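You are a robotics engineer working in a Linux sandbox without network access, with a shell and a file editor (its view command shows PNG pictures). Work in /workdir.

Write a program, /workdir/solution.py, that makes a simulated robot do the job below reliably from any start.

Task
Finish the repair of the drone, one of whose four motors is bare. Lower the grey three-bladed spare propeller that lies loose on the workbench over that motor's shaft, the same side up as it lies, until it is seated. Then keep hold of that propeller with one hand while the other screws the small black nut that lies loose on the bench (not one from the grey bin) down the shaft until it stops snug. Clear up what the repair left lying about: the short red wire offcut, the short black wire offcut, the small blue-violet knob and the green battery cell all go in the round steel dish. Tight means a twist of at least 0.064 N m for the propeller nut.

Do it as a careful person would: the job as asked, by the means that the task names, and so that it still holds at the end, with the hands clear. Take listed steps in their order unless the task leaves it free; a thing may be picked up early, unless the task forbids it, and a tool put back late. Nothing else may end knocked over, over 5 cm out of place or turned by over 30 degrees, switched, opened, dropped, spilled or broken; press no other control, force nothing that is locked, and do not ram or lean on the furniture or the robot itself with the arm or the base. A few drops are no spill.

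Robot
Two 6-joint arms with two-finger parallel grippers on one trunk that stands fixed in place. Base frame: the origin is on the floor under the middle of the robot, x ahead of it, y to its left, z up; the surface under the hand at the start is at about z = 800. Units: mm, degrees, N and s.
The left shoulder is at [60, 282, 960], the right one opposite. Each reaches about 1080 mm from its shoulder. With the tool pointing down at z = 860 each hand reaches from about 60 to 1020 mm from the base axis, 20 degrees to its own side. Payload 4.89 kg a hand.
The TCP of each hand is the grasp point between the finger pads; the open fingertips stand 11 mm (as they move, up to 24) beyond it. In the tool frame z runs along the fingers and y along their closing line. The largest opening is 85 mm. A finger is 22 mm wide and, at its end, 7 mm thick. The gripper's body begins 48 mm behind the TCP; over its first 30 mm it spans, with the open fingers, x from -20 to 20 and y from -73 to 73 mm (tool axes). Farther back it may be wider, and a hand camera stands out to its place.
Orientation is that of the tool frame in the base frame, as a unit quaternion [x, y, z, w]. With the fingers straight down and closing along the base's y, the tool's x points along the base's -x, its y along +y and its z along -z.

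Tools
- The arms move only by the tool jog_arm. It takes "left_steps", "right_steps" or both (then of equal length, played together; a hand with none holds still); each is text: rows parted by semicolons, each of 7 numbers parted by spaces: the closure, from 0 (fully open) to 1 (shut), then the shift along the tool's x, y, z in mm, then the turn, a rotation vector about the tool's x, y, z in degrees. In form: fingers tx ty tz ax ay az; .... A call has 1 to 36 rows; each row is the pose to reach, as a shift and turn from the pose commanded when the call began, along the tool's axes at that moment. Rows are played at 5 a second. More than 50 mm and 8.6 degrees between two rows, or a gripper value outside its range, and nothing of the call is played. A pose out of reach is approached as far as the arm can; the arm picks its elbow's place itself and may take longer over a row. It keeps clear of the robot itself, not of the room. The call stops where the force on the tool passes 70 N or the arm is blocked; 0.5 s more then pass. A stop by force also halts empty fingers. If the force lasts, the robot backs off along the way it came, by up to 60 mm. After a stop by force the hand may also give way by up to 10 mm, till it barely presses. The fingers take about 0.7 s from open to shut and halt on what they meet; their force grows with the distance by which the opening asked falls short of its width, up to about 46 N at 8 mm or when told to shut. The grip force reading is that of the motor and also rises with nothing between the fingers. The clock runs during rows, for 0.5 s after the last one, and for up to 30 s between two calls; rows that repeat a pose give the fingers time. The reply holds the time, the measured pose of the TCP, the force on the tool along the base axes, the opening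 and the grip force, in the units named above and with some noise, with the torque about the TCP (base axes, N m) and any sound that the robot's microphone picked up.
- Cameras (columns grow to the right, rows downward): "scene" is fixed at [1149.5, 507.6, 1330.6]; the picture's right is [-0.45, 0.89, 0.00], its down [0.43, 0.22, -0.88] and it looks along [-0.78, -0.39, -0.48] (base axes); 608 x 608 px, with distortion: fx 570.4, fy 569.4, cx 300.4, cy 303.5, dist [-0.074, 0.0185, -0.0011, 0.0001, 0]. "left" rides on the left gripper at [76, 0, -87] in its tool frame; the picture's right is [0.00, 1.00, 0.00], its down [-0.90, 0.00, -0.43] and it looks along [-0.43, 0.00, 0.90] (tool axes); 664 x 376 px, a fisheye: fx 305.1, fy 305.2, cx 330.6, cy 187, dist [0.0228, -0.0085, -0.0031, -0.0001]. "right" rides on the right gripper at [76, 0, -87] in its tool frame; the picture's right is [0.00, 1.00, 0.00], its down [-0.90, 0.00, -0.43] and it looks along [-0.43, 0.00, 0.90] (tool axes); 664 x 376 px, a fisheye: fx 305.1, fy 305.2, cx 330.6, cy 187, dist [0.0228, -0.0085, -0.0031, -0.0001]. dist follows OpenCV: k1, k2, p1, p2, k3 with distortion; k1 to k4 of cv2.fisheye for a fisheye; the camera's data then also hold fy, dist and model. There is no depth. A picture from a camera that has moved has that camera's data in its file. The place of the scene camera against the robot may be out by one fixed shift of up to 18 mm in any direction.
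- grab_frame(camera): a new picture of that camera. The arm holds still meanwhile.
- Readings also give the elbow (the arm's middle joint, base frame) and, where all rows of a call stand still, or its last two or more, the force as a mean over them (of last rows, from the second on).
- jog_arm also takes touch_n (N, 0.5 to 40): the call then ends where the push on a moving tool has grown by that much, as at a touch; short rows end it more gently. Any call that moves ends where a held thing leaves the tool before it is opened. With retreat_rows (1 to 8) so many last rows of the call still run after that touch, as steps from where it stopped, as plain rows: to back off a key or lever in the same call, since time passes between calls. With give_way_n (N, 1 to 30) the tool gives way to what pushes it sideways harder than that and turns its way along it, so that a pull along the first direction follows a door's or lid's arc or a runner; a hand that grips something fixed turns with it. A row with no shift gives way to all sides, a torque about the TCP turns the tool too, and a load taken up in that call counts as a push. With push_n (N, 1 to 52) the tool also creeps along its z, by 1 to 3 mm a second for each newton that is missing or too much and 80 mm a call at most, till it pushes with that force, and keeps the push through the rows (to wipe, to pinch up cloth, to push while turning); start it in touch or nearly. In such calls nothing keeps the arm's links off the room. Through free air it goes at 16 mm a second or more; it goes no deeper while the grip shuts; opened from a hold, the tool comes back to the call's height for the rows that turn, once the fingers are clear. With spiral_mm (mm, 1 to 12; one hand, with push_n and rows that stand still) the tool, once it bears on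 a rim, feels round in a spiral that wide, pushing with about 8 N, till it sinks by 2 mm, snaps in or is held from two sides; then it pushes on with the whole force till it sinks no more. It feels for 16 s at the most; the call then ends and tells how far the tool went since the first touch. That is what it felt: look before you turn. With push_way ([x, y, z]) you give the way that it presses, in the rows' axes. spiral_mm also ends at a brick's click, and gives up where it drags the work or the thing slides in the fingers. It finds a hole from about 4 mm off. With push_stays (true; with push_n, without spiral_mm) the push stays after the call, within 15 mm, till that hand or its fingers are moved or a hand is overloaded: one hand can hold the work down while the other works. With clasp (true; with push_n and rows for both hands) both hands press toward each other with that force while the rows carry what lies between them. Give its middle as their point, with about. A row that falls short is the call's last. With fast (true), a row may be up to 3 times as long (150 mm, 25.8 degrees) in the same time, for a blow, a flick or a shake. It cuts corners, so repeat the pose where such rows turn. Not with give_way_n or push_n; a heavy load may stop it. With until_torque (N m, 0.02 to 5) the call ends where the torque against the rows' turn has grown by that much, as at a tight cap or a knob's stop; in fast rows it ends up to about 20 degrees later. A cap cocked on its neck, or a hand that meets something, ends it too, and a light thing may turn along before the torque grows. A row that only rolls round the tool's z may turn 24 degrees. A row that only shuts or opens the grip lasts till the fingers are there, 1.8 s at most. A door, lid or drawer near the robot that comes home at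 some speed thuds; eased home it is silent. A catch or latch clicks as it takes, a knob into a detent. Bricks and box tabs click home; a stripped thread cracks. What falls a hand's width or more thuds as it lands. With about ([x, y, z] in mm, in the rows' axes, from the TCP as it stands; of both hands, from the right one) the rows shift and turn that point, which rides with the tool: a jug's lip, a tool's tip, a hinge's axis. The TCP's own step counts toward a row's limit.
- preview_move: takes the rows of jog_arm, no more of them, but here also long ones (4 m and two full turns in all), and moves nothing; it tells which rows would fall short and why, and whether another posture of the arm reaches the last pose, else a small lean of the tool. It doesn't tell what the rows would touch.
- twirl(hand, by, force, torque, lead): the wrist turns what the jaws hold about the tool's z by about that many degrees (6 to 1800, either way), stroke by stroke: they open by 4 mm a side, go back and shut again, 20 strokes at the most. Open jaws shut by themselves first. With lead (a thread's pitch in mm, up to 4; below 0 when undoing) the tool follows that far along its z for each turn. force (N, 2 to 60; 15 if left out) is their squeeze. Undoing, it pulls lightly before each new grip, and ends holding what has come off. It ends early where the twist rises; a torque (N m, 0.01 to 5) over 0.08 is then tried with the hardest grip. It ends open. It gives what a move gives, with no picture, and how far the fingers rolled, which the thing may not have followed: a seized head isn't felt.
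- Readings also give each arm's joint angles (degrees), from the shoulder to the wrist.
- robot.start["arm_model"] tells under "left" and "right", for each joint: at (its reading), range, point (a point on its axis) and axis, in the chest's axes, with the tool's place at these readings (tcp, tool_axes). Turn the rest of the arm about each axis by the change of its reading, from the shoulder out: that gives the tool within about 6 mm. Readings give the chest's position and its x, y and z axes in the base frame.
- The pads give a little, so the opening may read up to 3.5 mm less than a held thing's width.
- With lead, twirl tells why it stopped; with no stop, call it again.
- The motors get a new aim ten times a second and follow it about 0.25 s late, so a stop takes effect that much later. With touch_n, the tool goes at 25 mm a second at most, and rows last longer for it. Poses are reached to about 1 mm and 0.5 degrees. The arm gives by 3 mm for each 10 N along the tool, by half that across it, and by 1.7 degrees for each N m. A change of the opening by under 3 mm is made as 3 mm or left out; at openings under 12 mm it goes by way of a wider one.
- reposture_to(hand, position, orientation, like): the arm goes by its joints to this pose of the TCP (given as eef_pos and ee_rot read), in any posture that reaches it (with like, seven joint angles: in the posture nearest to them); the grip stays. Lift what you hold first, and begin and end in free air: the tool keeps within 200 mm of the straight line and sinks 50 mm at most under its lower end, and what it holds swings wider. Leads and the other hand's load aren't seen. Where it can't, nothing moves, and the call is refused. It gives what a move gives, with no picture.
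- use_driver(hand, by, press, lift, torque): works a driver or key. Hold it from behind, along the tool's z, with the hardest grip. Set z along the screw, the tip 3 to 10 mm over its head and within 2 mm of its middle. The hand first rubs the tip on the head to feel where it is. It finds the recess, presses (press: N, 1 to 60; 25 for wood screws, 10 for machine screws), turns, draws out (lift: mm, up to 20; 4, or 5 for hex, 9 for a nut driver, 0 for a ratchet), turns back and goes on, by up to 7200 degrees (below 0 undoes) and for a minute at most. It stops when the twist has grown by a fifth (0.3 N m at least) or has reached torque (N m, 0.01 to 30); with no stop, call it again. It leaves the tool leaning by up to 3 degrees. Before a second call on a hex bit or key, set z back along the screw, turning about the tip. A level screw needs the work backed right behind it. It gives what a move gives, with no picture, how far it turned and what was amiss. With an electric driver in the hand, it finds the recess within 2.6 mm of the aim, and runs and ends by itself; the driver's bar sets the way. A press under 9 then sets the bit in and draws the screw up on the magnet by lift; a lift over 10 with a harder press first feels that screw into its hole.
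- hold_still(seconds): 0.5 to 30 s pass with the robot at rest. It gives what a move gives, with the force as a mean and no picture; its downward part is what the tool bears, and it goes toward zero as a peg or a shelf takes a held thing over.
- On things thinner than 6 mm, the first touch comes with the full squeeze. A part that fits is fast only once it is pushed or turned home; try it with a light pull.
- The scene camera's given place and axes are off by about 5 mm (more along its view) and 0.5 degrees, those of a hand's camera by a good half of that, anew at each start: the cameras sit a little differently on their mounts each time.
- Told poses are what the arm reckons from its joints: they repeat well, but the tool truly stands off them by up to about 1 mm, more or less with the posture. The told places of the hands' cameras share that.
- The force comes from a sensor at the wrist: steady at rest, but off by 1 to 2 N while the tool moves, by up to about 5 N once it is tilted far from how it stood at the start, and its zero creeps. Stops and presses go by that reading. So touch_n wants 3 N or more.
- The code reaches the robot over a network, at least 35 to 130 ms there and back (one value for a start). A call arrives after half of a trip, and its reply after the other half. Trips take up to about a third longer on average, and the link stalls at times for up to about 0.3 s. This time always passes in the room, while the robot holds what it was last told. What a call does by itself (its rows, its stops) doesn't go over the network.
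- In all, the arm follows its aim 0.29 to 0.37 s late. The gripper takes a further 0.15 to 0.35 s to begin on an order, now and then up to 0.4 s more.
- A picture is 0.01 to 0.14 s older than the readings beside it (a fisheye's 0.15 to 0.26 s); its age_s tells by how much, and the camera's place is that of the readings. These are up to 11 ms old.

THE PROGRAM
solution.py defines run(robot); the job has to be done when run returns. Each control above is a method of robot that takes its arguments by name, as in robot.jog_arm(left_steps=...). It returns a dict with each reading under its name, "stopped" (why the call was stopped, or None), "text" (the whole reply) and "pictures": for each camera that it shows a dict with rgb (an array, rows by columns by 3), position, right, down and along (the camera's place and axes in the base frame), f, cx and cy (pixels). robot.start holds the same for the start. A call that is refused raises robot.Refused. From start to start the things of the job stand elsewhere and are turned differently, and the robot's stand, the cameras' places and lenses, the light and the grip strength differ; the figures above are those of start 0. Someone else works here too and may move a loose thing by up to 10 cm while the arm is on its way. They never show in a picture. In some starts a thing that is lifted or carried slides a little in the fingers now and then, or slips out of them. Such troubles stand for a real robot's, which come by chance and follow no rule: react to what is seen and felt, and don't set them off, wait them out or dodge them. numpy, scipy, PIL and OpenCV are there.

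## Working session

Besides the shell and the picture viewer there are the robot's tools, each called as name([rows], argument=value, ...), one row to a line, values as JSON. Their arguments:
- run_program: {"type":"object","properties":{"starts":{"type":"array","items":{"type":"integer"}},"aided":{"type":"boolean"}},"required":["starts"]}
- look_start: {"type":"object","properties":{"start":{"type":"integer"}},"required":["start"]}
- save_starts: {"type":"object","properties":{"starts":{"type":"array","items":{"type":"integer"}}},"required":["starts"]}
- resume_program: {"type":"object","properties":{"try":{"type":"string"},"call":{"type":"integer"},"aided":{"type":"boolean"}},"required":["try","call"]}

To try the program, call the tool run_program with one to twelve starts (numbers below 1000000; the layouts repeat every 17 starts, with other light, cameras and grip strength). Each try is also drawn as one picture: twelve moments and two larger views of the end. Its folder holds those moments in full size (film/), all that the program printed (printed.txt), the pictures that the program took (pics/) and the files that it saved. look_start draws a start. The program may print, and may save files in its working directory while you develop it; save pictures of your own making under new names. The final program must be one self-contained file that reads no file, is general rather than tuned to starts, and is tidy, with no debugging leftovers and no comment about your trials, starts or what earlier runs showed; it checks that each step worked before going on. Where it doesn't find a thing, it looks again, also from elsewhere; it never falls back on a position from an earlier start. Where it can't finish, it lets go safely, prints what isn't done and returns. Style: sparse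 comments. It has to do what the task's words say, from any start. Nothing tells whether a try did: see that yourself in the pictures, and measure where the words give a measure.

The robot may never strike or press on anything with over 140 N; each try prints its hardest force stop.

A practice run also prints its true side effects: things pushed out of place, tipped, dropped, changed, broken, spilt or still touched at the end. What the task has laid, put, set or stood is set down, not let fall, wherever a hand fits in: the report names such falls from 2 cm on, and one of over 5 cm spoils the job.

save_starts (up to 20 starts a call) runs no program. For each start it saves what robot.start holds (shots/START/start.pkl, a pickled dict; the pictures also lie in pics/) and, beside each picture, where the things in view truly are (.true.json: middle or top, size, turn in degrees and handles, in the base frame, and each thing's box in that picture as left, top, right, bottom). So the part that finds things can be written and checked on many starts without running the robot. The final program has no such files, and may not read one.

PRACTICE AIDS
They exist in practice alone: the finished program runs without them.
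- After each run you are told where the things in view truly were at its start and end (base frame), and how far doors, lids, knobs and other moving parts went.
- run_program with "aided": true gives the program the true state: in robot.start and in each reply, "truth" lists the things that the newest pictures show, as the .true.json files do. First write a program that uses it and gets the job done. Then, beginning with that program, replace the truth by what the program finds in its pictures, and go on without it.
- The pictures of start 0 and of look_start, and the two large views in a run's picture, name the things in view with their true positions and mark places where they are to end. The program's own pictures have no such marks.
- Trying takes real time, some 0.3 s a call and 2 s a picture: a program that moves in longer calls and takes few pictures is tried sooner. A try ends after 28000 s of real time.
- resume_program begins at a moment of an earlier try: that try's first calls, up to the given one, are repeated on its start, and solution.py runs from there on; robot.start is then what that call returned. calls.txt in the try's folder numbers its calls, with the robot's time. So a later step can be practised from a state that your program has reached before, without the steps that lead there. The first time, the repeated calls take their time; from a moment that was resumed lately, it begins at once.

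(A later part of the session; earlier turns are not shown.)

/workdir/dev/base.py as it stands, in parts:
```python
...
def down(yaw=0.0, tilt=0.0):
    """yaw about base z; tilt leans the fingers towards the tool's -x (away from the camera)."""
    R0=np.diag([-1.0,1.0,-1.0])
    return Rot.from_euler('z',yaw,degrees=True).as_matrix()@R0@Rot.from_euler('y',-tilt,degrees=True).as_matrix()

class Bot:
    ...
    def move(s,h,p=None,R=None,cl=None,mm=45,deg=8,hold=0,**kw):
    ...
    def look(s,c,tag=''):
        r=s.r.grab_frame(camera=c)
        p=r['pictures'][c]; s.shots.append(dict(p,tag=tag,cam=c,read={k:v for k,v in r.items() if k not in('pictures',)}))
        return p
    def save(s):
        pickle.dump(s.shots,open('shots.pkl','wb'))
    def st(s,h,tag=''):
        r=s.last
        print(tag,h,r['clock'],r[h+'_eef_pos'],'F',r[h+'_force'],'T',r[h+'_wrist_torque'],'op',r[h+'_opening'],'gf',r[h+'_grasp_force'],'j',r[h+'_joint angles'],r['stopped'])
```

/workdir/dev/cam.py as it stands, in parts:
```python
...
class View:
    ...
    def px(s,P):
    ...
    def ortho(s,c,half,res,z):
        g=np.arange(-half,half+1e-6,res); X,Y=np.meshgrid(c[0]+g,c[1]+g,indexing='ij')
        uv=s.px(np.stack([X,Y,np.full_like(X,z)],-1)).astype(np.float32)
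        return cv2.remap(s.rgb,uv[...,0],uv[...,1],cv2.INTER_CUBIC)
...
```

```bash
cd /workdir; cat dev/x.py; nproc; free -g; python3 -c "import cv2,scipy,numpy;print(cv2.__version__,scipy.__version__,numpy.__version__)"
```

```text
import copy
np.set_printoptions(precision=2,suppress=True)
def adj(v,x):
    w=copy.copy(v); w.o=v.o+v.M@x[:3]; w.M=v.M@Rot.from_rotvec(x[3:6],degrees=True).as_matrix(); return w
def truth(b,name): return [t for t in b.r.start['truth'] if t['name']==name]
def yaw_of(b,h):
    R=b.pose(h)[1]; return np.degrees(np.arctan2(-R[0,1],R[1,1]))
def spin(b,h,p,y0,y1):
    n=max(1,int(np.ceil(abs(y1-y0)/170)))
    for k in range(1,n+1): b.move(h,p,down(y0+(y1-y0)*k/n))
def calibrate(b,h,M):
    obs=[]; y=0
    b.move(h,[M[0],M[1],960],down(0))
    for y1 in (0,-90,90):
        spin(b,h,[M[0],M[1],925],y,y1); y=y1; b.move(h,hold=1)
        v=View(b.look(h,'cal')); val,c,ang=spokes(v,M); v2,t=circle(v,c,885,[2.4],[-1],4,sat=60)
        obs+=[(v,0,v.px([*c,867.5])),(v,1,v.px([*t,885]))]
    spin(b,h,[M[0],M[1],960],y,0)
    def res(x):
        r=[(adj(v,x).px([x[6],x[7],[867.5,x[8]][k]])-uv)/0.3 for v,k,uv in obs]
        return np.concatenate(r+[x[:3]/2.5,x[3:6]/0.3])
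    o=op.least_squares(res,np.r_[np.zeros(6),M[0],M[1],885]); print('cal',list(np.round(o.x,3)),np.abs(res(o.x)).max()*.3)
    return o.x[:6],o.x[6:]
def blade_angle(v,H,z=805):
    a=np.radians(np.arange(360)); r=np.arange(20,80,2.)
    P=np.stack([H[0]+np.outer(np.cos(a),r),H[1]+np.outer(np.sin(a),r),np.full((360,len(r)),z)],-1)
    uv=v.px(P).astype(np.float32); g=cv2.remap(grey(v.rgb),uv[...,0],uv[...,1],cv2.INTER_LINEAR,borderMode=cv2.BORDER_REPLICATE)
    e=np.abs(np.gradient(ni.gaussian_filter1d(g,0.7,axis=0,mode='wrap'),axis=0))/np.radians(1)/r; e=e/(e+6)
    hw=np.degrees(np.interp(r,[20,35,55,80],[7.5,8.7,8,6])/r)
    s=np.zeros(360)
    for j in range(len(r)):
        ee=ni.gaussian_filter1d(e[:,j],np.degrees(1.2/r[j]),mode='wrap')
        for sg in (-1,1): s+=np.roll(ee,int(round(sg*hw[j])))
    s=s.reshape(3,120).sum(0); return float(np.argmax(s))
def U(a): return np.array([np.cos(np.radians(a)),np.sin(np.radians(a)),0])
def tr(b,w='spare'): return [{k:t[k] for k in t if k in('centre','yaw','tilt','now')} for t in b.shots[-1]['read']['truth'] if w in t['name']]
def hub_truth(b):
    t=tr(b)[0]; return (np.r_[t['centre'][:2],0]-7.5*U(t['yaw'])+14.1*U(t['yaw']+90))[:2],t['yaw']+20
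def hubpose(H,a,tau,psi,tc,zc,tip=24.3):
    yt=a-psi; R=down(yt+180,-tau); c=np.r_[H,800+zc]+tc*U(yt)
    return c+11*R[:,0]-tip*R[:,2],R
def settle(b,h,p,R,tol=0.3,tries=5):
    for k in range(tries):
        p0,R0=b.pose(h); e=p-p0; w=Rot.from_matrix(R0.T@R).as_rotvec(degrees=True)
        print('   settle',k,e,w)
        if np.hypot(*e[:2])<tol and abs(e[2])<0.5: break
        c=b.cl[h]; b.jog(h,[[c,*(R0.T@(e+[0,0,d])),*w] for d in (4,4,2,0,0)])
def hub_in_hand(b,h,cal,off):
    p,R=b.pose(h); v=adj(View(b.look(h,'held')),cal); g=p+R@off
    val,H=circle(v,g,g[2],[6.8,2.6],[0,0],4,sat=10); o=R.T@(np.r_[H,g[2]]-p); print('in hand',round(val,2),o); return o
def extra(r): return [l for l in r['text'].split('\n') if not l.startswith(('left_','right_','chest','clock','left joints','right joints'))]
def holdpose(S,beta,tau=50,r=56,phi=20,z=874.2):
    u=U(beta); w=U(beta+90); Z=np.array([0,0,1.]); t=np.radians(tau); f=np.radians(phi)
    n=np.sin(f)*w+np.cos(f)*Z; z_=-(np.sin(t)*u+np.cos(t)*n); x=np.cos(t)*u-np.sin(t)*n
    return np.r_[S[:2],z]+r*u+11*x-12*z_, np.array([x,np.cross(z_,x),z_]).T
def nut_blob(v,c,z=803,half=14,res=0.2):
    g=grey(v.ortho(c,half,res,z)); bg=np.percentile(g,70); m=g<0.55*bg
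    m=ni.binary_fill_holes(ni.binary_closing(m,iterations=4)); l,n=ni.label(m); k=1+np.argmax(np.bincount(l.ravel())[1:])
    return np.array(c[:2])-half+np.array(ni.center_of_mass(l==k))*res,(l==k).sum()*res*res
2
               total        used        free      shared  buff/cache   available
Mem:               3           0           3           0           0           3
Swap:              0           0           0
4.12.0 1.16.1 2.3.5
```

```bash
cd /workdir; for i in 7 8 9 10 11 12; do echo "=== e$i"; cat dev/e$i.py; done; cat dev/mont.py dev/zoom.py dev/last.sh; cat shots/0/pics/000_right.true.json | head -60
```

```text
=== e7
def run(robot):
    b=Bot(robot); h='left'; off=np.array([-9.8,0.1,17.9])
    cal=np.array([0.619,-0.487,0.03,0.012,0.087,0.025]); S=np.array([751.94,76.77,884.85])
    p0,R0=b.pose(h)
    b.move(h,p0+[0,0,4],hold=1); b.st(h,'up')
    r=b.jog(h,[[1,0,0,0,0,0,0]]*5,push_n=8,spiral_mm=3,push_way=[float(x) for x in R0.T@[0,0,-1]]); print([l for l in r['text'].split('\n') if not l.startswith(('left_','right_','chest'))]); b.st(h,'spiral')
    p0,R0=b.pose(h); print(p0+R0@off)
    b.look(h,'end'); print(tr(b),tr(b,'motor'))
    b.grip(h,1-26/85,2); b.st(h,'open'); b.move(h,p0+[0,0,40],mm=10); b.move(h,[752,77,925],down(120),cl=0,hold=1)
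    b.look(h,'after'); print(tr(b),tr(b,'motor'))
    b.save()
=== e8
def run(robot):
    b=Bot(robot); h='left'; off=np.array([-9.8,0.1,17.9])
    p0,R0=b.pose(h)
    b.move(h,p0+[0,0,-8],mm=2,touch_n=6)
    for k in range(26):
        p0,R0=b.pose(h); b.jog(h,[[1,*(R0.T@[0,0,-1.2]),0,0,0]]*3); p0,R0=b.pose(h); print(p0+R0@off,b.last['left_force'],b.last['left_opening'],[l for l in b.last['text'].split('\n') if not l.startswith(('left','right_','chest','clock'))])
        if b.last['left_force'][2]>30: break
    b.look(h,'end'); print([t for t in b.shots[-1]['read']['truth'] if 'spare' in t['name'] or 'motor' in t['name']][:2])
    b.save()
=== e9
def run(robot):
    b=Bot(robot); h='left'
    cal=np.array([0.619,-0.487,0.03,0.012,0.087,0.025]); S=np.array([751.94,76.77,884.85])
    p0,R0=b.pose(h)
    b.jog(h,[[1,*(R0.T@[0,0,5]),0,0,0]]*2); b.st(h,'relax')
    b.grip(h,1-26/85,2); b.move(h,p0+[0,0,40],mm=10); b.move(h,[752,77,925],down(90),cl=0,hold=1)
    v=adj(View(b.look(h,'after')),cal); a=blade_angle(v,S,873); print(a,tr(b),circle(v,S,884.6,[2.4],[-1],3,sat=60))
    N=np.array([569.4,50.8])
    b.move(h,[600,100,960],down(90))
    for y in (90,0,-90,0):
        b.move(h,[N[0],N[1],865],down(y),hold=1); v=adj(View(b.look(h,'nut')),cal); print(y,nut_blob(v,N))
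    b.move(h,[520,250,980],down(0))
    beta=a+120*round((200-a)/120); p,R=holdpose(S,beta); print(beta,p)
    h='right'
    b.move(h,p-60*R[:,2]+[0,0,40],R,cl=1-40/85); b.st(h,'pre')
    b.move(h,p-40*R[:,2],R); b.move(h,p,R,mm=8,hold=1); b.st(h,'at'); b.look(h,'at')
    b.grip(h,1-12/85,4); b.st(h,'hold'); b.look(h,'hold'); print(tr(b),tr(b,'motor'))
    b.last=b.r.hold_still(seconds=10); b.st(h,'later'); b.look('scene'); print(tr(b),tr(b,'motor'))
    b.save()
=== e10
def run(robot):
    b=Bot(robot); h='left'; b.cl['right']=1-12/85
    cal=np.array([0.619,-0.487,0.03,0.012,0.087,0.025]); S=np.array([752.0,76.9,884.5])
    N=np.array([569.9,49.2]); R=down(-60)
    print(b.r.preview_move(left_steps='0 0 0 0 0 0 0')['text'])
    b.move('right',cl=1-40/85); p,Rr=b.pose('right'); b.move('right',p-50*Rr[:,2]); b.move('right',[480,-250,980])
    b.move(h,[N[0],N[1],930],R,cl=1-22/85)
    p=np.r_[N,827.3]; b.move(h,p+[0,0,15]); b.move(h,p,R,mm=5,hold=1); settle(b,h,p,R); b.look(h,'pre')
    b.grip(h,1,3); b.st(h,'grip'); b.look(h,'grip')
    b.move(h,p+[0,0,30],mm=8,hold=1); b.look(h,'lift'); b.st(h,'lift'); print(tr(b,'nut'))
    b.move(h,[N[0],N[1],960]); b.move(h,[S[0],S[1]+100,1000])
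    p,Rr=holdpose(S,203); b.move('right',p-60*Rr[:,2]+[0,0,40],Rr);b.move('right',p-40*Rr[:,2],Rr); b.move('right',p,Rr,mm=8,hold=1); b.grip('right',1-11/85,4); b.st('right','hold')
    b.move(h,[S[0],S[1],950],R,hold=1); b.st(h,'over'); v=adj(View(b.look(h,'over')),cal); print(circle(v,S,884.6,[2.4],[-1],3,sat=60))
    p=S+[0,0,27.5+3]; b.move(h,p,R,mm=6,hold=1); settle(b,h,p,R); b.st(h,'hover'); b.look(h,'hover')
    for k in range(12):
        b.jog(h,[[1,0,0,1,0,0,0]]*3); print(b.pose(h)[0],b.last['left_force'],extra(b.last))
        if b.last['left_force'][2]>5: break
    b.look(h,'end'); b.look('right','end'); print(tr(b,'nut'))
    b.save()
=== e11
def run(robot):
    b=Bot(robot); h='left'; b.cl['right']=1-11/85
    for k,by in enumerate((360,720,1800,1800)):
        r=b.last=robot.twirl(hand=h,by=by,force=20,torque=0.1,lead=0.8); b.st(h,'twirl'); b.st('right','   '); print(extra(r))
        b.look(h,'tw'); print([t for t in b.shots[-1]['read']['truth'] if 'nut' in t['name']][0],tr(b,'motor')[0])
        if r['stopped'] or 'twist' in r['text']: break
    print(r['text'],r.keys())
    b.save()
=== e12
def run(robot):
    b=Bot(robot); h='left'; b.cl['right']=1-11/85
    for tq in (0.1,0.13,0.16,0.2,0.26,0.35):
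        r=b.last=robot.twirl(hand=h,by=180,force=20,torque=tq,lead=0.8); print(tq,r['left_eef_pos'],r['right_force'],extra(r))
        b.look(h,'tw'); print(tr(b,'nut')[0],tr(b,'motor')[0],tr(b)[0])
import sys,pickle,cv2,numpy as np
# usage: mont.py shots.pkl out cols scale [x0,y0,x1,y1] idx...
S=pickle.load(open(sys.argv[1],'rb')); cols=int(sys.argv[3]); sc=float(sys.argv[4])
crop=None if sys.argv[5]=='-' else [int(v) for v in sys.argv[5].split(',')]
idx=[int(v) for v in sys.argv[6:]] or range(len(S))
ims=[]
for i in idx:
    im=S[i]['rgb']
    if crop: im=im[crop[1]:crop[3],crop[0]:crop[2]]
    im=cv2.resize(im,None,fx=sc,fy=sc,interpolation=cv2.INTER_CUBIC).copy()
    cv2.putText(im,f"{i} {S[i].get('tag','')}",(4,16),0,0.55,(255,0,0),2); ims.append(im)
H=max(i.shape[0] for i in ims); W=max(i.shape[1] for i in ims)
ims=[np.pad(i,((0,H-i.shape[0]),(0,W-i.shape[1]),(0,0))) for i in ims]
while len(ims)%cols: ims.append(ims[0]*0)
cv2.imwrite(sys.argv[2],np.vstack([np.hstack(ims[i:i+cols]) for i in range(0,len(ims),cols)])[...,::-1])
import sys,pickle,cv2,numpy as np
# zoom.py shots out cols size half  idx:x:y ...
S=pickle.load(open(sys.argv[1],'rb')); cols=int(sys.argv[3]); size=int(sys.argv[4]); h=int(sys.argv[5])
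ims=[]
for a in sys.argv[6:]:
    i,x,y=[int(v) for v in a.split(':')]
    im=np.pad(S[i]['rgb'],((h,h),(h,h),(0,0)))[y:y+2*h,x:x+2*h]
    im=(255*(im/255.)**0.6).astype(np.uint8)
    im=cv2.resize(im,(size,size),interpolation=cv2.INTER_CUBIC).copy()
    cv2.putText(im,f"{i} {S[i].get('tag','')}",(4,16),0,0.55,(255,0,0),2); ims.append(im)
while len(ims)%cols: ims.append(ims[0]*0)
cv2.imwrite(sys.argv[2],np.vstack([np.hstack(ims[i:i+cols]) for i in range(0,len(ims),cols)])[...,::-1])
ls -d /workdir/runs/* | tail -1
{"time_s": 0.0, "things": [{"name": "drone motor", "centre": [752.0, 77.0, 859.0], "moves": "turns", "axis": [0.0, 0.0, -1.0], "pivot": [752.0, 77.0, 851.0], "now": 0.0, "shut_open": [0.0, 360.0], "box": [492, 278, 508, 298]}, {"name": "clockwise spare propeller", "centre": [481.0, 427.0, 805.0], "size": [157.0, 148.0, 10.0], "yaw": -15.0, "tilt": 0, "foot_top_z": [800.0, 810.0], "box": [648, 85, 679, 166]}, {"name": "lithium cell", "centre": [319.0, -85.0, 809.0], "size": [18.0, 65.0, 18.0], "yaw": 17.0, "tilt": 0, "foot_top_z": [800.0, 818.0], "box": [361, -96, 432, -59]}, {"name": "steel parts dish", "centre": [481.0, -291.0, 815.0], "size": [130.0, 127.0, 30.0], "yaw": -122.0, "tilt": 0, "foot_top_z": [800.0, 830.0], "box": [133, 4, 259, 139]}, {"name": "control knob", "centre": [386.0, -76.0, 810.0], "size": [21.0, 21.0, 20.0], "yaw": -37.0, "tilt": 0, "foot_top_z": [800.0, 820.0], "box": [391, -31, 417, -7]}, {"name": "wire offcut", "centre": [436.0, 1.0, 802.0], "size": [41.0, 10.0, 5.0], "yaw": -35.0, "tilt": 0, "foot_top_z": [800.0, 805.0], "box": [450, 16, 485, 54]}, {"name": "wire offcut", "centre": [503.0, -39.0, 802.0], "size": [41.0, 10.0, 5.0], "yaw": -57.0, "tilt": 0, "foot_top_z": [800.0, 805.0], "box": [411, 77, 449, 102]}, {"name": "propeller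 nut", "centre": [701.0, -110.0, 879.0], "size": [10.0, 9.0, 7.0], "yaw": 180.0, "tilt": 0, "foot_top_z": [876.0, 883.0], "box": [361, 277, 370, 287]}, {"name": "deep kit box catch", "centre": [635.0, -254.0, 854.0], "handles": [[626.0, -250.0, 853.0]], "moves": "turns", "axis": [-0.39, -0.92, 0.0], "pivot": [651.0, -261.0, 853.0], "now": 90.0, "shut_open": [0.0, 90.0], "box": [221, 207, 252, 236]}, {"name": "anticlockwise propeller", "centre": [692.0, -97.0, 873.0], "size": [155.0, 151.0, 10.0], "yaw": 180.0, "tilt": 0, "foot_top_z": [868.0, 878.0], "box": [312, 213, 439, 320]}, {"name": "drone motor", "centre": [701.0, -110.0, 859.0], "moves": "turns", "axis": [0.0, 0.0, 1.0], "pivot": [701.0, -110.0, 851.0], "now": -0.0, "shut_open": [0.0, 360.0], "box": [350, 255, 380, 287]}, {"name": "pitch stick", "centre": [688.0, 364.0, 861.0], "handles": [[688.0, 364.0, 864.0]], "moves": "turns", "axis": [0.0, 1.0, 0.0], "pivot": [688.0, 364.0, 836.0], "now": 0.0, "shut_open": [-28.0, 28.0], "box": [626, 232, 638, 245]}, {"name": "joystick module", "centre": [662.0, -294.0, 851.0], "size": [36.0, 27.0, 13.0], "yaw": 67.0, "tilt": 90, "foot_top_z": [838.0, 865.0], "box": [189, 221, 226, 245]}, {"name": "sensor board", "centre": [681.0, -239.0, 833.0], "size": [44.0, 60.0, 5.0], "yaw": -113.0, "tilt": 68, "foot_top_z": [804.0, 861.0], "box": [231, 228, 280, 271]}, {"name": "deep kit box catch", "centre": [601.0, -335.0, 854.0], "handles": [[592.0, -331.0, 853.0]], "moves": "turns", "axis": [-0.39, -0.92, 0.0], "pivot": [617.0, -341.0, 853.0], "now": 90.0, "shut_open": [0.0, 90.0], "box": [149, 177, 180, 208]}, {"name": "servo plug", "centre": [616.0, -338.0, 857.0], "size": [14.0, 8.0, 3.0], "yaw": 167.0, "tilt": 8, "foot_top_z": [855.0, 859.0], "box": [160, 197, 167, 212]}]}
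```

View /workdir/start0/pics/000_scene.png

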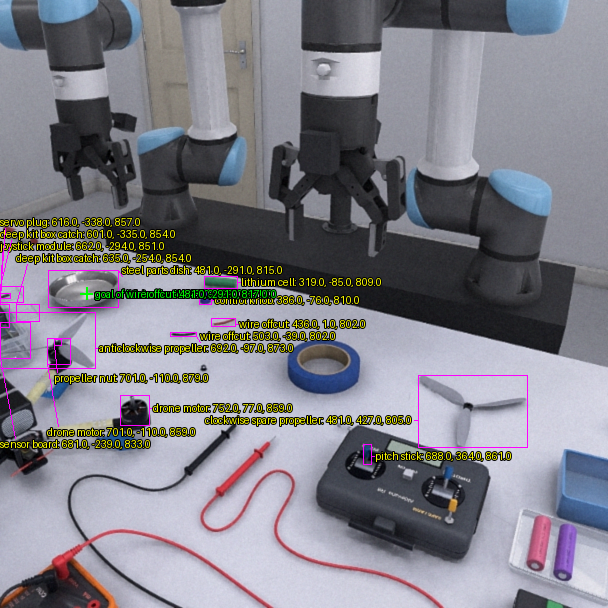

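View /workdir/start0/pics/000_right.png

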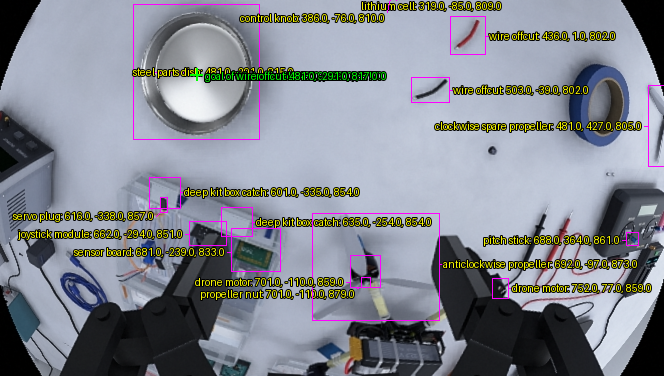

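```bash
cd /workdir; ls runs/003_start1/pics | head -8; ls runs/003_start1/pics | wc -l; tail -3 runs/003_start1/calls.txt; cat runs/003_start1/pics/$(ls runs/003_start1/pics | grep -v true | grep json | sed -n 5p); python3 - <<'E'
import json,glob,pickle,numpy as np,collections
L=collections.defaultdict(dict)
for n in range(37):
    s=pickle.load(open(f'shots/{n}/start.pkl','rb'))
    if n in(0,17,34,1,18,35,2,19): print(n,s['left_eef_pos'],s['right_eef_pos'],s['right_ee_rot'],s['chest position'])
    for c in('scene','left','right'):
        for t in json.load(open(f'shots/{n}/pics/000_{c}.true.json'))['things']:
            L[n%17][(t['name'],tuple(t['centre']))]=t
names=collections.Counter(k[0] for l in L.values() for k in l)
print(names)
for l in range(17):
    print(l,{w:[k[1][:2] for k in L[l] if w in k[0] and k[1][2]<820] for w in('spare prop','offcut','control knob','lithium','dish','nut')})
E
```

```text
000_left.json
000_left.png
000_right.json
000_right.png
000_scene.json
000_scene.png
002_left.json
002_left.png
46
68 96.9 s grab_frame
69 100.0 s jog_arm
70 101.0 s jog_arm
{"position": [427.0, -120.8, 1131.0], "right": [-0.0023, 1.0, -0.0019], "down": [0.9999, 0.0023, 0.0128], "along": [0.0128, -0.0018, -0.9999], "f": 305.1, "cx": 330.6, "cy": 187.0, "fy": 305.2, "dist": [0.0228, -0.0085, -0.0031, -0.0001], "model": "fisheye", "age_s": 0.186}0 [624.2, 286.3, 1090.5] [540.0, -149.5, 1042.9] [0.001, 1.0, 0.0, 0.0] [0.0, -0.1, 959.9]
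1 [543.0, 298.0, 1059.2] [527.6, -188.4, 1076.8] [0.002, 1.0, -0.004, 0.002] [0.2, -0.1, 960.0]
2 [534.6, 170.4, 1113.0] [558.3, -209.7, 1139.3] [0.0, 1.0, 0.0, 0.0] [-0.2, 0.0, 960.0]
17 [605.4, 258.3, 1111.1] [633.7, -197.9, 1055.7] [0.001, 1.0, 0.0, 0.0] [0.1, -0.1, 960.1]
18 [508.0, 237.2, 1072.2] [617.0, -277.1, 1049.7] [0.0, 1.0, 0.0, 0.0] [0.1, -0.1, 960.0]
19 [514.0, 225.4, 1072.7] [629.3, -259.1, 1106.0] [0.0, 1.0, 0.0, 0.0] [-0.0, 0.2, 959.9]
34 [492.3, 268.2, 1085.4] [524.7, -198.1, 1130.3] [0.0, 1.0, 0.0, 0.0] [-0.0, -0.1, 959.9]
35 [591.5, 205.7, 1099.6] [591.9, -170.6, 1061.6] [0.001, 1.0, -0.001, 0.0] [-0.0, 0.0, 959.9]
Counter({'wire offcut': 37, 'deep kit box catch': 37, 'drone motor': 26, 'clockwise spare propeller': 18, 'lithium cell': 18, 'steel parts dish': 17, 'control knob': 17, 'propeller nut': 16, 'servo plug': 15, 'joystick module': 14, 'anticlockwise propeller': 13, 'pitch stick': 13, 'thumb stick': 13, 'buzzer': 12, 'masking tape': 10, 'glass fuse': 10, 'sensor board': 9, 'radio power switch': 9, 'servo lead': 8, 'throttle stick': 8, 'radio transmitter': 8, 'servo horn': 7, 'arming switch': 7, 'test probe': 7, 'relay': 6, 'membrane keypad': 3, 'antistatic packet': 2, 'servo': 2, 'red battery lead': 1, 'sensor packet': 1})
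0 {'spare prop': [(481.0, 427.0)], 'offcut': [(436.0, 1.0), (503.0, -39.0)], 'control knob': [(386.0, -76.0)], 'lithium': [(319.0, -85.0)], 'dish': [(481.0, -291.0)], 'nut': []}
1 {'spare prop': [(517.0, 402.0)], 'offcut': [(565.0, 54.0), (704.0, -142.0)], 'control knob': [(600.0, -68.0)], 'lithium': [(494.0, -18.0)], 'dish': [(538.0, -263.0)], 'nut': []}
2 {'spare prop': [(417.0, 424.0)], 'offcut': [(536.0, 38.0), (641.0, -132.0)], 'control knob': [(524.0, -134.0)], 'lithium': [(451.0, -89.0)], 'dish': [(479.0, -269.0)], 'nut': []}
3 {'spare prop': [(381.0, 274.0)], 'offcut': [(525.0, -80.0), (593.0, -220.0)], 'control knob': [(554.0, -132.0)], 'lithium': [(434.0, -119.0)], 'dish': [(478.0, -317.0)], 'nut': []}
4 {'spare prop': [(312.0, 356.0)], 'offcut': [(392.0, -64.0), (485.0, -212.0), (392.0, -63.0)], 'control knob': [(419.0, -186.0)], 'lithium': [(324.0, -94.0)], 'dish': [(381.0, -343.0)], 'nut': []}
5 {'spare prop': [(420.0, 389.0), (421.0, 389.0)], 'offcut': [(492.0, 31.0), (568.0, -61.0)], 'control knob': [(407.0, 14.0)], 'lithium': [(302.0, -89.0)], 'dish': [(382.0, -226.0)], 'nut': []}
6 {'spare prop': [(482.0, 403.0)], 'offcut': [(536.0, 64.0), (568.0, -59.0), (568.0, -58.0)], 'control knob': [(495.0, -71.0)], 'lithium': [(412.0, -44.0)], 'dish': [(496.0, -175.0)], 'nut': []}
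7 {'spare prop': [(522.0, 399.0)], 'offcut': [(582.0, 64.0), (691.0, -144.0)], 'control knob': [(553.0, -43.0)], 'lithium': [(417.0, -82.0)], 'dish': [(519.0, -254.0)], 'nut': []}
8 {'spare prop': [(446.0, 407.0)], 'offcut': [(437.0, 127.0), (635.0, -7.0)], 'control knob': [(552.0, 20.0)], 'lithium': [(358.0, -2.0), (685.0, 565.0)], 'dish': [(447.0, -132.0)], 'nut': []}
9 {'spare prop': [(348.0, 300.0)], 'offcut': [(445.0, -61.0), (484.0, -96.0)], 'control knob': [(453.0, -179.0)], 'lithium': [(393.0, -114.0)], 'dish': [(432.0, -298.0)], 'nut': []}
10 {'spare prop': [(382.0, 385.0)], 'offcut': [(508.0, -18.0), (570.0, -207.0)], 'control knob': [(415.0, -110.0)], 'lithium': [(300.0, -107.0)], 'dish': [(409.0, -256.0)], 'nut': []}
11 {'spare prop': [(366.0, 348.0)], 'offcut': [(570.0, 58.0), (654.0, -70.0)], 'control knob': [(609.0, -26.0)], 'lithium': [(427.0, -88.0)], 'dish': [(498.0, -249.0)], 'nut': []}
12 {'spare prop': [(372.0, 435.0)], 'offcut': [(413.0, 20.0), (533.0, -40.0), (413.0, 21.0)], 'control knob': [(474.0, -70.0)], 'lithium': [(309.0, -16.0)], 'dish': [(396.0, -252.0)], 'nut': []}
13 {'spare prop': [(514.0, 403.0)], 'offcut': [(451.0, 18.0), (647.0, -115.0)], 'control knob': [(572.0, -90.0)], 'lithium': [(432.0, -88.0)], 'dish': [(471.0, -312.0)], 'nut': []}
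14 {'spare prop': [(452.0, 335.0)], 'offcut': [(484.0, -46.0), (562.0, -238.0)], 'control knob': [(508.0, -137.0)], 'lithium': [(298.0, -173.0)], 'dish': [(403.0, -358.0)], 'nut': []}
15 {'spare prop': [(347.0, 356.0)], 'offcut': [(500.0, -84.0), (532.0, -199.0)], 'control knob': [(393.0, -155.0)], 'lithium': [(320.0, -147.0)], 'dish': [(447.0, -347.0)], 'nut': [(520.0, 0.0)]}
16 {'spare prop': [(467.0, 433.0)], 'offcut': [(470.0, 26.0), (580.0, 9.0)], 'control knob': [(532.0, -61.0)], 'lithium': [(410.0, -88.0)], 'dish': [(444.0, -211.0)], 'nut': []}
```

```bash
cd /workdir; cat > dev/s1.py <<'E'
import sys,pickle,cv2,numpy as np
sys.path.insert(0,'dev'); from cam import *
ims=[]
for n in map(int,sys.argv[1:]):
    v=View(pickle.load(open(f'shots/{n}/start.pkl','rb'))['pictures']['right'])
    im=v.ortho(np.array([560,-130.]),230,1.0,802)[60:-40].copy()
    cv2.putText(im,str(n),(4,16),0,0.55,(255,0,0),2); ims.append(im)
cv2.imwrite('v/a.png',np.vstack([np.hstack(ims[i:i+3]) for i in range(0,len(ims),3)])[...,::-1])
E
python3 dev/s1.py 1 2 3 7 11 13 14 25 27
```

```text
(no output)
```

View /workdir/v/a.png

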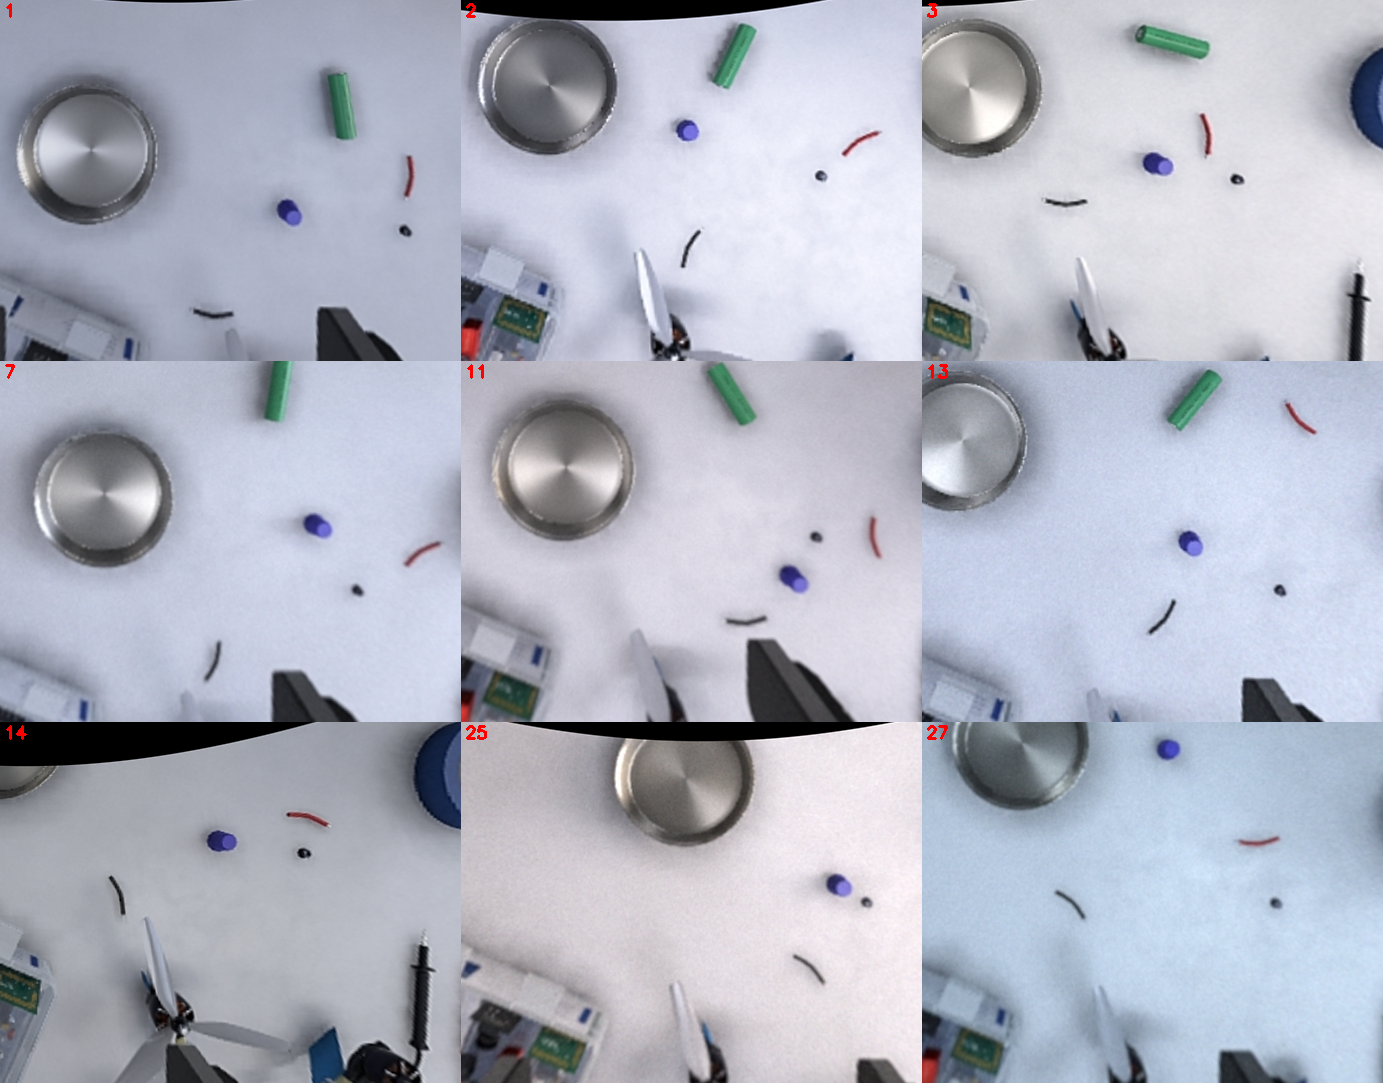

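```bash
cd /workdir; cat > dev/e13.py <<'E'
def run(robot):
    b=Bot(robot)
    R=np.array([[0,0,1.],[1,0,0],[0,1,0]]).T
    b.move('left',[520,150,1020],down(0))
    b.move('right',[520,-150,1074],down(90)); b.move('right',[520,-70,1074],R,hold=1); b.st('right')
    for yaw,w in((0,22),(90,22),(90,45),(90,85)):
        b.move('left',[520,150,1020],down(yaw),cl=1-w/85,hold=4); b.st('left'); b.look('right',f'{yaw} {w}')
    b.save()
E
cat dev/base.py dev/cam.py dev/det.py dev/x.py dev/e13.py > solution.py
```

```text
(no output)
```

run_program(starts=[0])

```text
start 0: the program ran to its end; ended at 21 s after 11 calls; force stops 0; side effects: none; picture: runs/015_start0/film.png
truly, at the start (base frame, mm): drone motor middle [752.0, 77.0, 859.0], turned to 0.0 degrees (shut 0.0, open 360.0); clockwise spare propeller middle [481.0, 427.0, 805.0], turned -15.0 degrees; lithium cell middle [319.0, -85.0, 809.0], turned 17.0 degrees; steel parts dish middle [481.0, -291.0, 815.0], turned -122.0 degrees; control knob middle [386.0, -76.0, 810.0], turned -37.0 degrees; wire offcut middle [436.0, 1.0, 802.0], turned -35.0 degrees; wire offcut middle [503.0, -39.0, 802.0], turned -57.0 degrees; propeller nut middle [701.0, -110.0, 879.0], turned 180.0 degrees; deep kit box catch middle [635.0, -254.0, 854.0], turned to 90.0 degrees (shut 0.0, open 90.0); anticlockwise propeller middle [692.0, -97.0, 873.0], turned 180.0 degrees; drone motor middle [701.0, -110.0, 859.0], turned to -0.0 degrees (shut 0.0, open 360.0); pitch stick middle [688.0, 364.0, 861.0], turned to 0.0 degrees (shut -28.0, open 28.0); joystick module middle [662.0, -294.0, 851.0], turned 67.0 degrees; sensor board middle [681.0, -239.0, 833.0], turned -113.0 degrees; deep kit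 box catch middle [601.0, -335.0, 854.0], turned to 90.0 degrees (shut 0.0, open 90.0); servo plug middle [616.0, -338.0, 857.0], turned 167.0 degrees
truly, at the end (base frame, mm): drone motor middle [752.0, 77.0, 859.0], turned to 0.0 degrees (shut 0.0, open 360.0); clockwise spare propeller middle [481.0, 427.0, 805.0], turned -15.0 degrees; lithium cell middle [319.0, -85.0, 809.0], turned 17.0 degrees; steel parts dish middle [481.0, -291.0, 815.0], turned -122.0 degrees; control knob middle [386.0, -76.0, 810.0], turned -37.0 degrees; wire offcut middle [436.0, 1.0, 802.0], turned -35.0 degrees; wire offcut middle [503.0, -39.0, 802.0], turned -57.0 degrees; masking tape middle [490.0, 220.0, 812.0], turned 180.0 degrees; propeller nut middle [570.0, 50.0, 803.0], turned 180.0 degrees; propeller nut middle [701.0, -110.0, 879.0], turned 180.0 degrees; anticlockwise propeller middle [692.0, -97.0, 873.0], turned 180.0 degrees; glass fuse middle [596.0, 300.0, 802.0], turned -90.0 degrees; drone motor middle [701.0, -110.0, 859.0], turned to -0.0 degrees (shut 0.0, open 360.0); test probe middle [706.0, 165.0, 805.0], turned 177.0 degrees; test probe middle [716.0, 221.0, 805.0], turned 174.0 degrees; deep kit box catch middle [635.0, -254.0, 854.0], turned to 90.0 degrees (shut 0.0, open 90.0)
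truly, parts that move: drone motor turns from 0 (shut) to 360 (open) degrees: 0 at the start, 0 to 0 on the way, 0 at the end; deep kit box catch turns from 0 (shut) to 90 (open) degrees: 90 at the start, 90 to 90 on the way, 90 at the end; drone motor turns from 0 (shut) to 360 (open) degrees: -0 at the start, -0 to -0 on the way, -0 at the end; pitch stick turns from -28 (shut) to 28 (open) degrees: 0 at the start, 0 to 0 on the way, 0 at the end; deep kit box catch turns from 0 (shut) to 90 (open) degrees: 90 at the start, 90 to 90 on the way, 90 at the end; deep kit box catch turns from 0 (shut) to 90 (open) degrees: 90 at the start, 90 to 90 on the way, 90 at the end
 right 10.5 [520.0, -70.1, 1073.8] F [-1.7, -0.2, -1.0] T [0.16, 0.09, -0.19] op 85.0 gf 0.3 j [-3.3, 36.0, 0.0, 110.7, 244.3, -3.0, -172.2] None
 left 13.1 [520.2, 149.5, 1019.9] F [-0.2, -0.1, 0.0] T [0.01, -0.02, -0.01] op 22.4 gf 0.0 j [16.0, 6.0, 0.0, 101.9, 107.8, 90.2, 16.1] None
 left 17.2 [520.1, 150.1, 1020.3] F [0.3, -0.4, -0.4] T [0.06, 0.04, 0.0] op 22.4 gf 0.1 j [15.7, 5.9, 0.0, 101.9, 107.6, 89.7, 105.7] None
 left 19.1 [519.8, 150.0, 1020.2] F [0.4, -0.3, -0.3] T [0.04, 0.07, -0.01] op 45.1 gf 0.1 j [15.9, 5.8, 0.0, 102.2, 108.1, 90.1, 105.8] None
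 left 20.9 [519.8, 150.1, 1020.2] F [-0.1, -0.5, -0.1] T [0.07, -0.02, 0.0] op 85.0 gf 0.0 j [15.9, 5.8, 0.0, 102.2, 108.1, 90.1, 106.3] None
```

```bash
cd /workdir; cat > dev/s2.py <<'E'
import sys,pickle,cv2,numpy as np
sys.path.insert(0,'dev'); from cam import *
S=pickle.load(open('runs/015_start0/shots.pkl','rb'))
ims=[]
for s in S[:3]:
    v=View(s); res=0.5
    Z,X=np.meshgrid(np.arange(170,-40,-res),np.arange(-115,95,res),indexing='ij')
    uv=v.px(np.stack([520+X,np.full_like(X,150),1020+Z],-1)).astype(np.float32)
    im=cv2.remap(v.rgb,uv[...,0],uv[...,1],cv2.INTER_CUBIC); im=(255*(im/255.)**0.55).astype(np.uint8)
    for z in range(-20,170,20): im[int((170-z)/res),::6]=(255,0,0); cv2.putText(im,str(z),(0,int((170-z)/res)),0,0.35,(255,0,0),1)
    for x in range(-100,95,20): im[::6,int((x+115)/res)]=(255,0,0); cv2.putText(im,str(x),(int((x+115)/res),410),0,0.35,(255,0,0),1)
    ims.append(im)
cv2.imwrite('v/a.png',np.hstack(ims)[...,::-1])
E
python3 dev/s2.py
```

```text
(no output)
```

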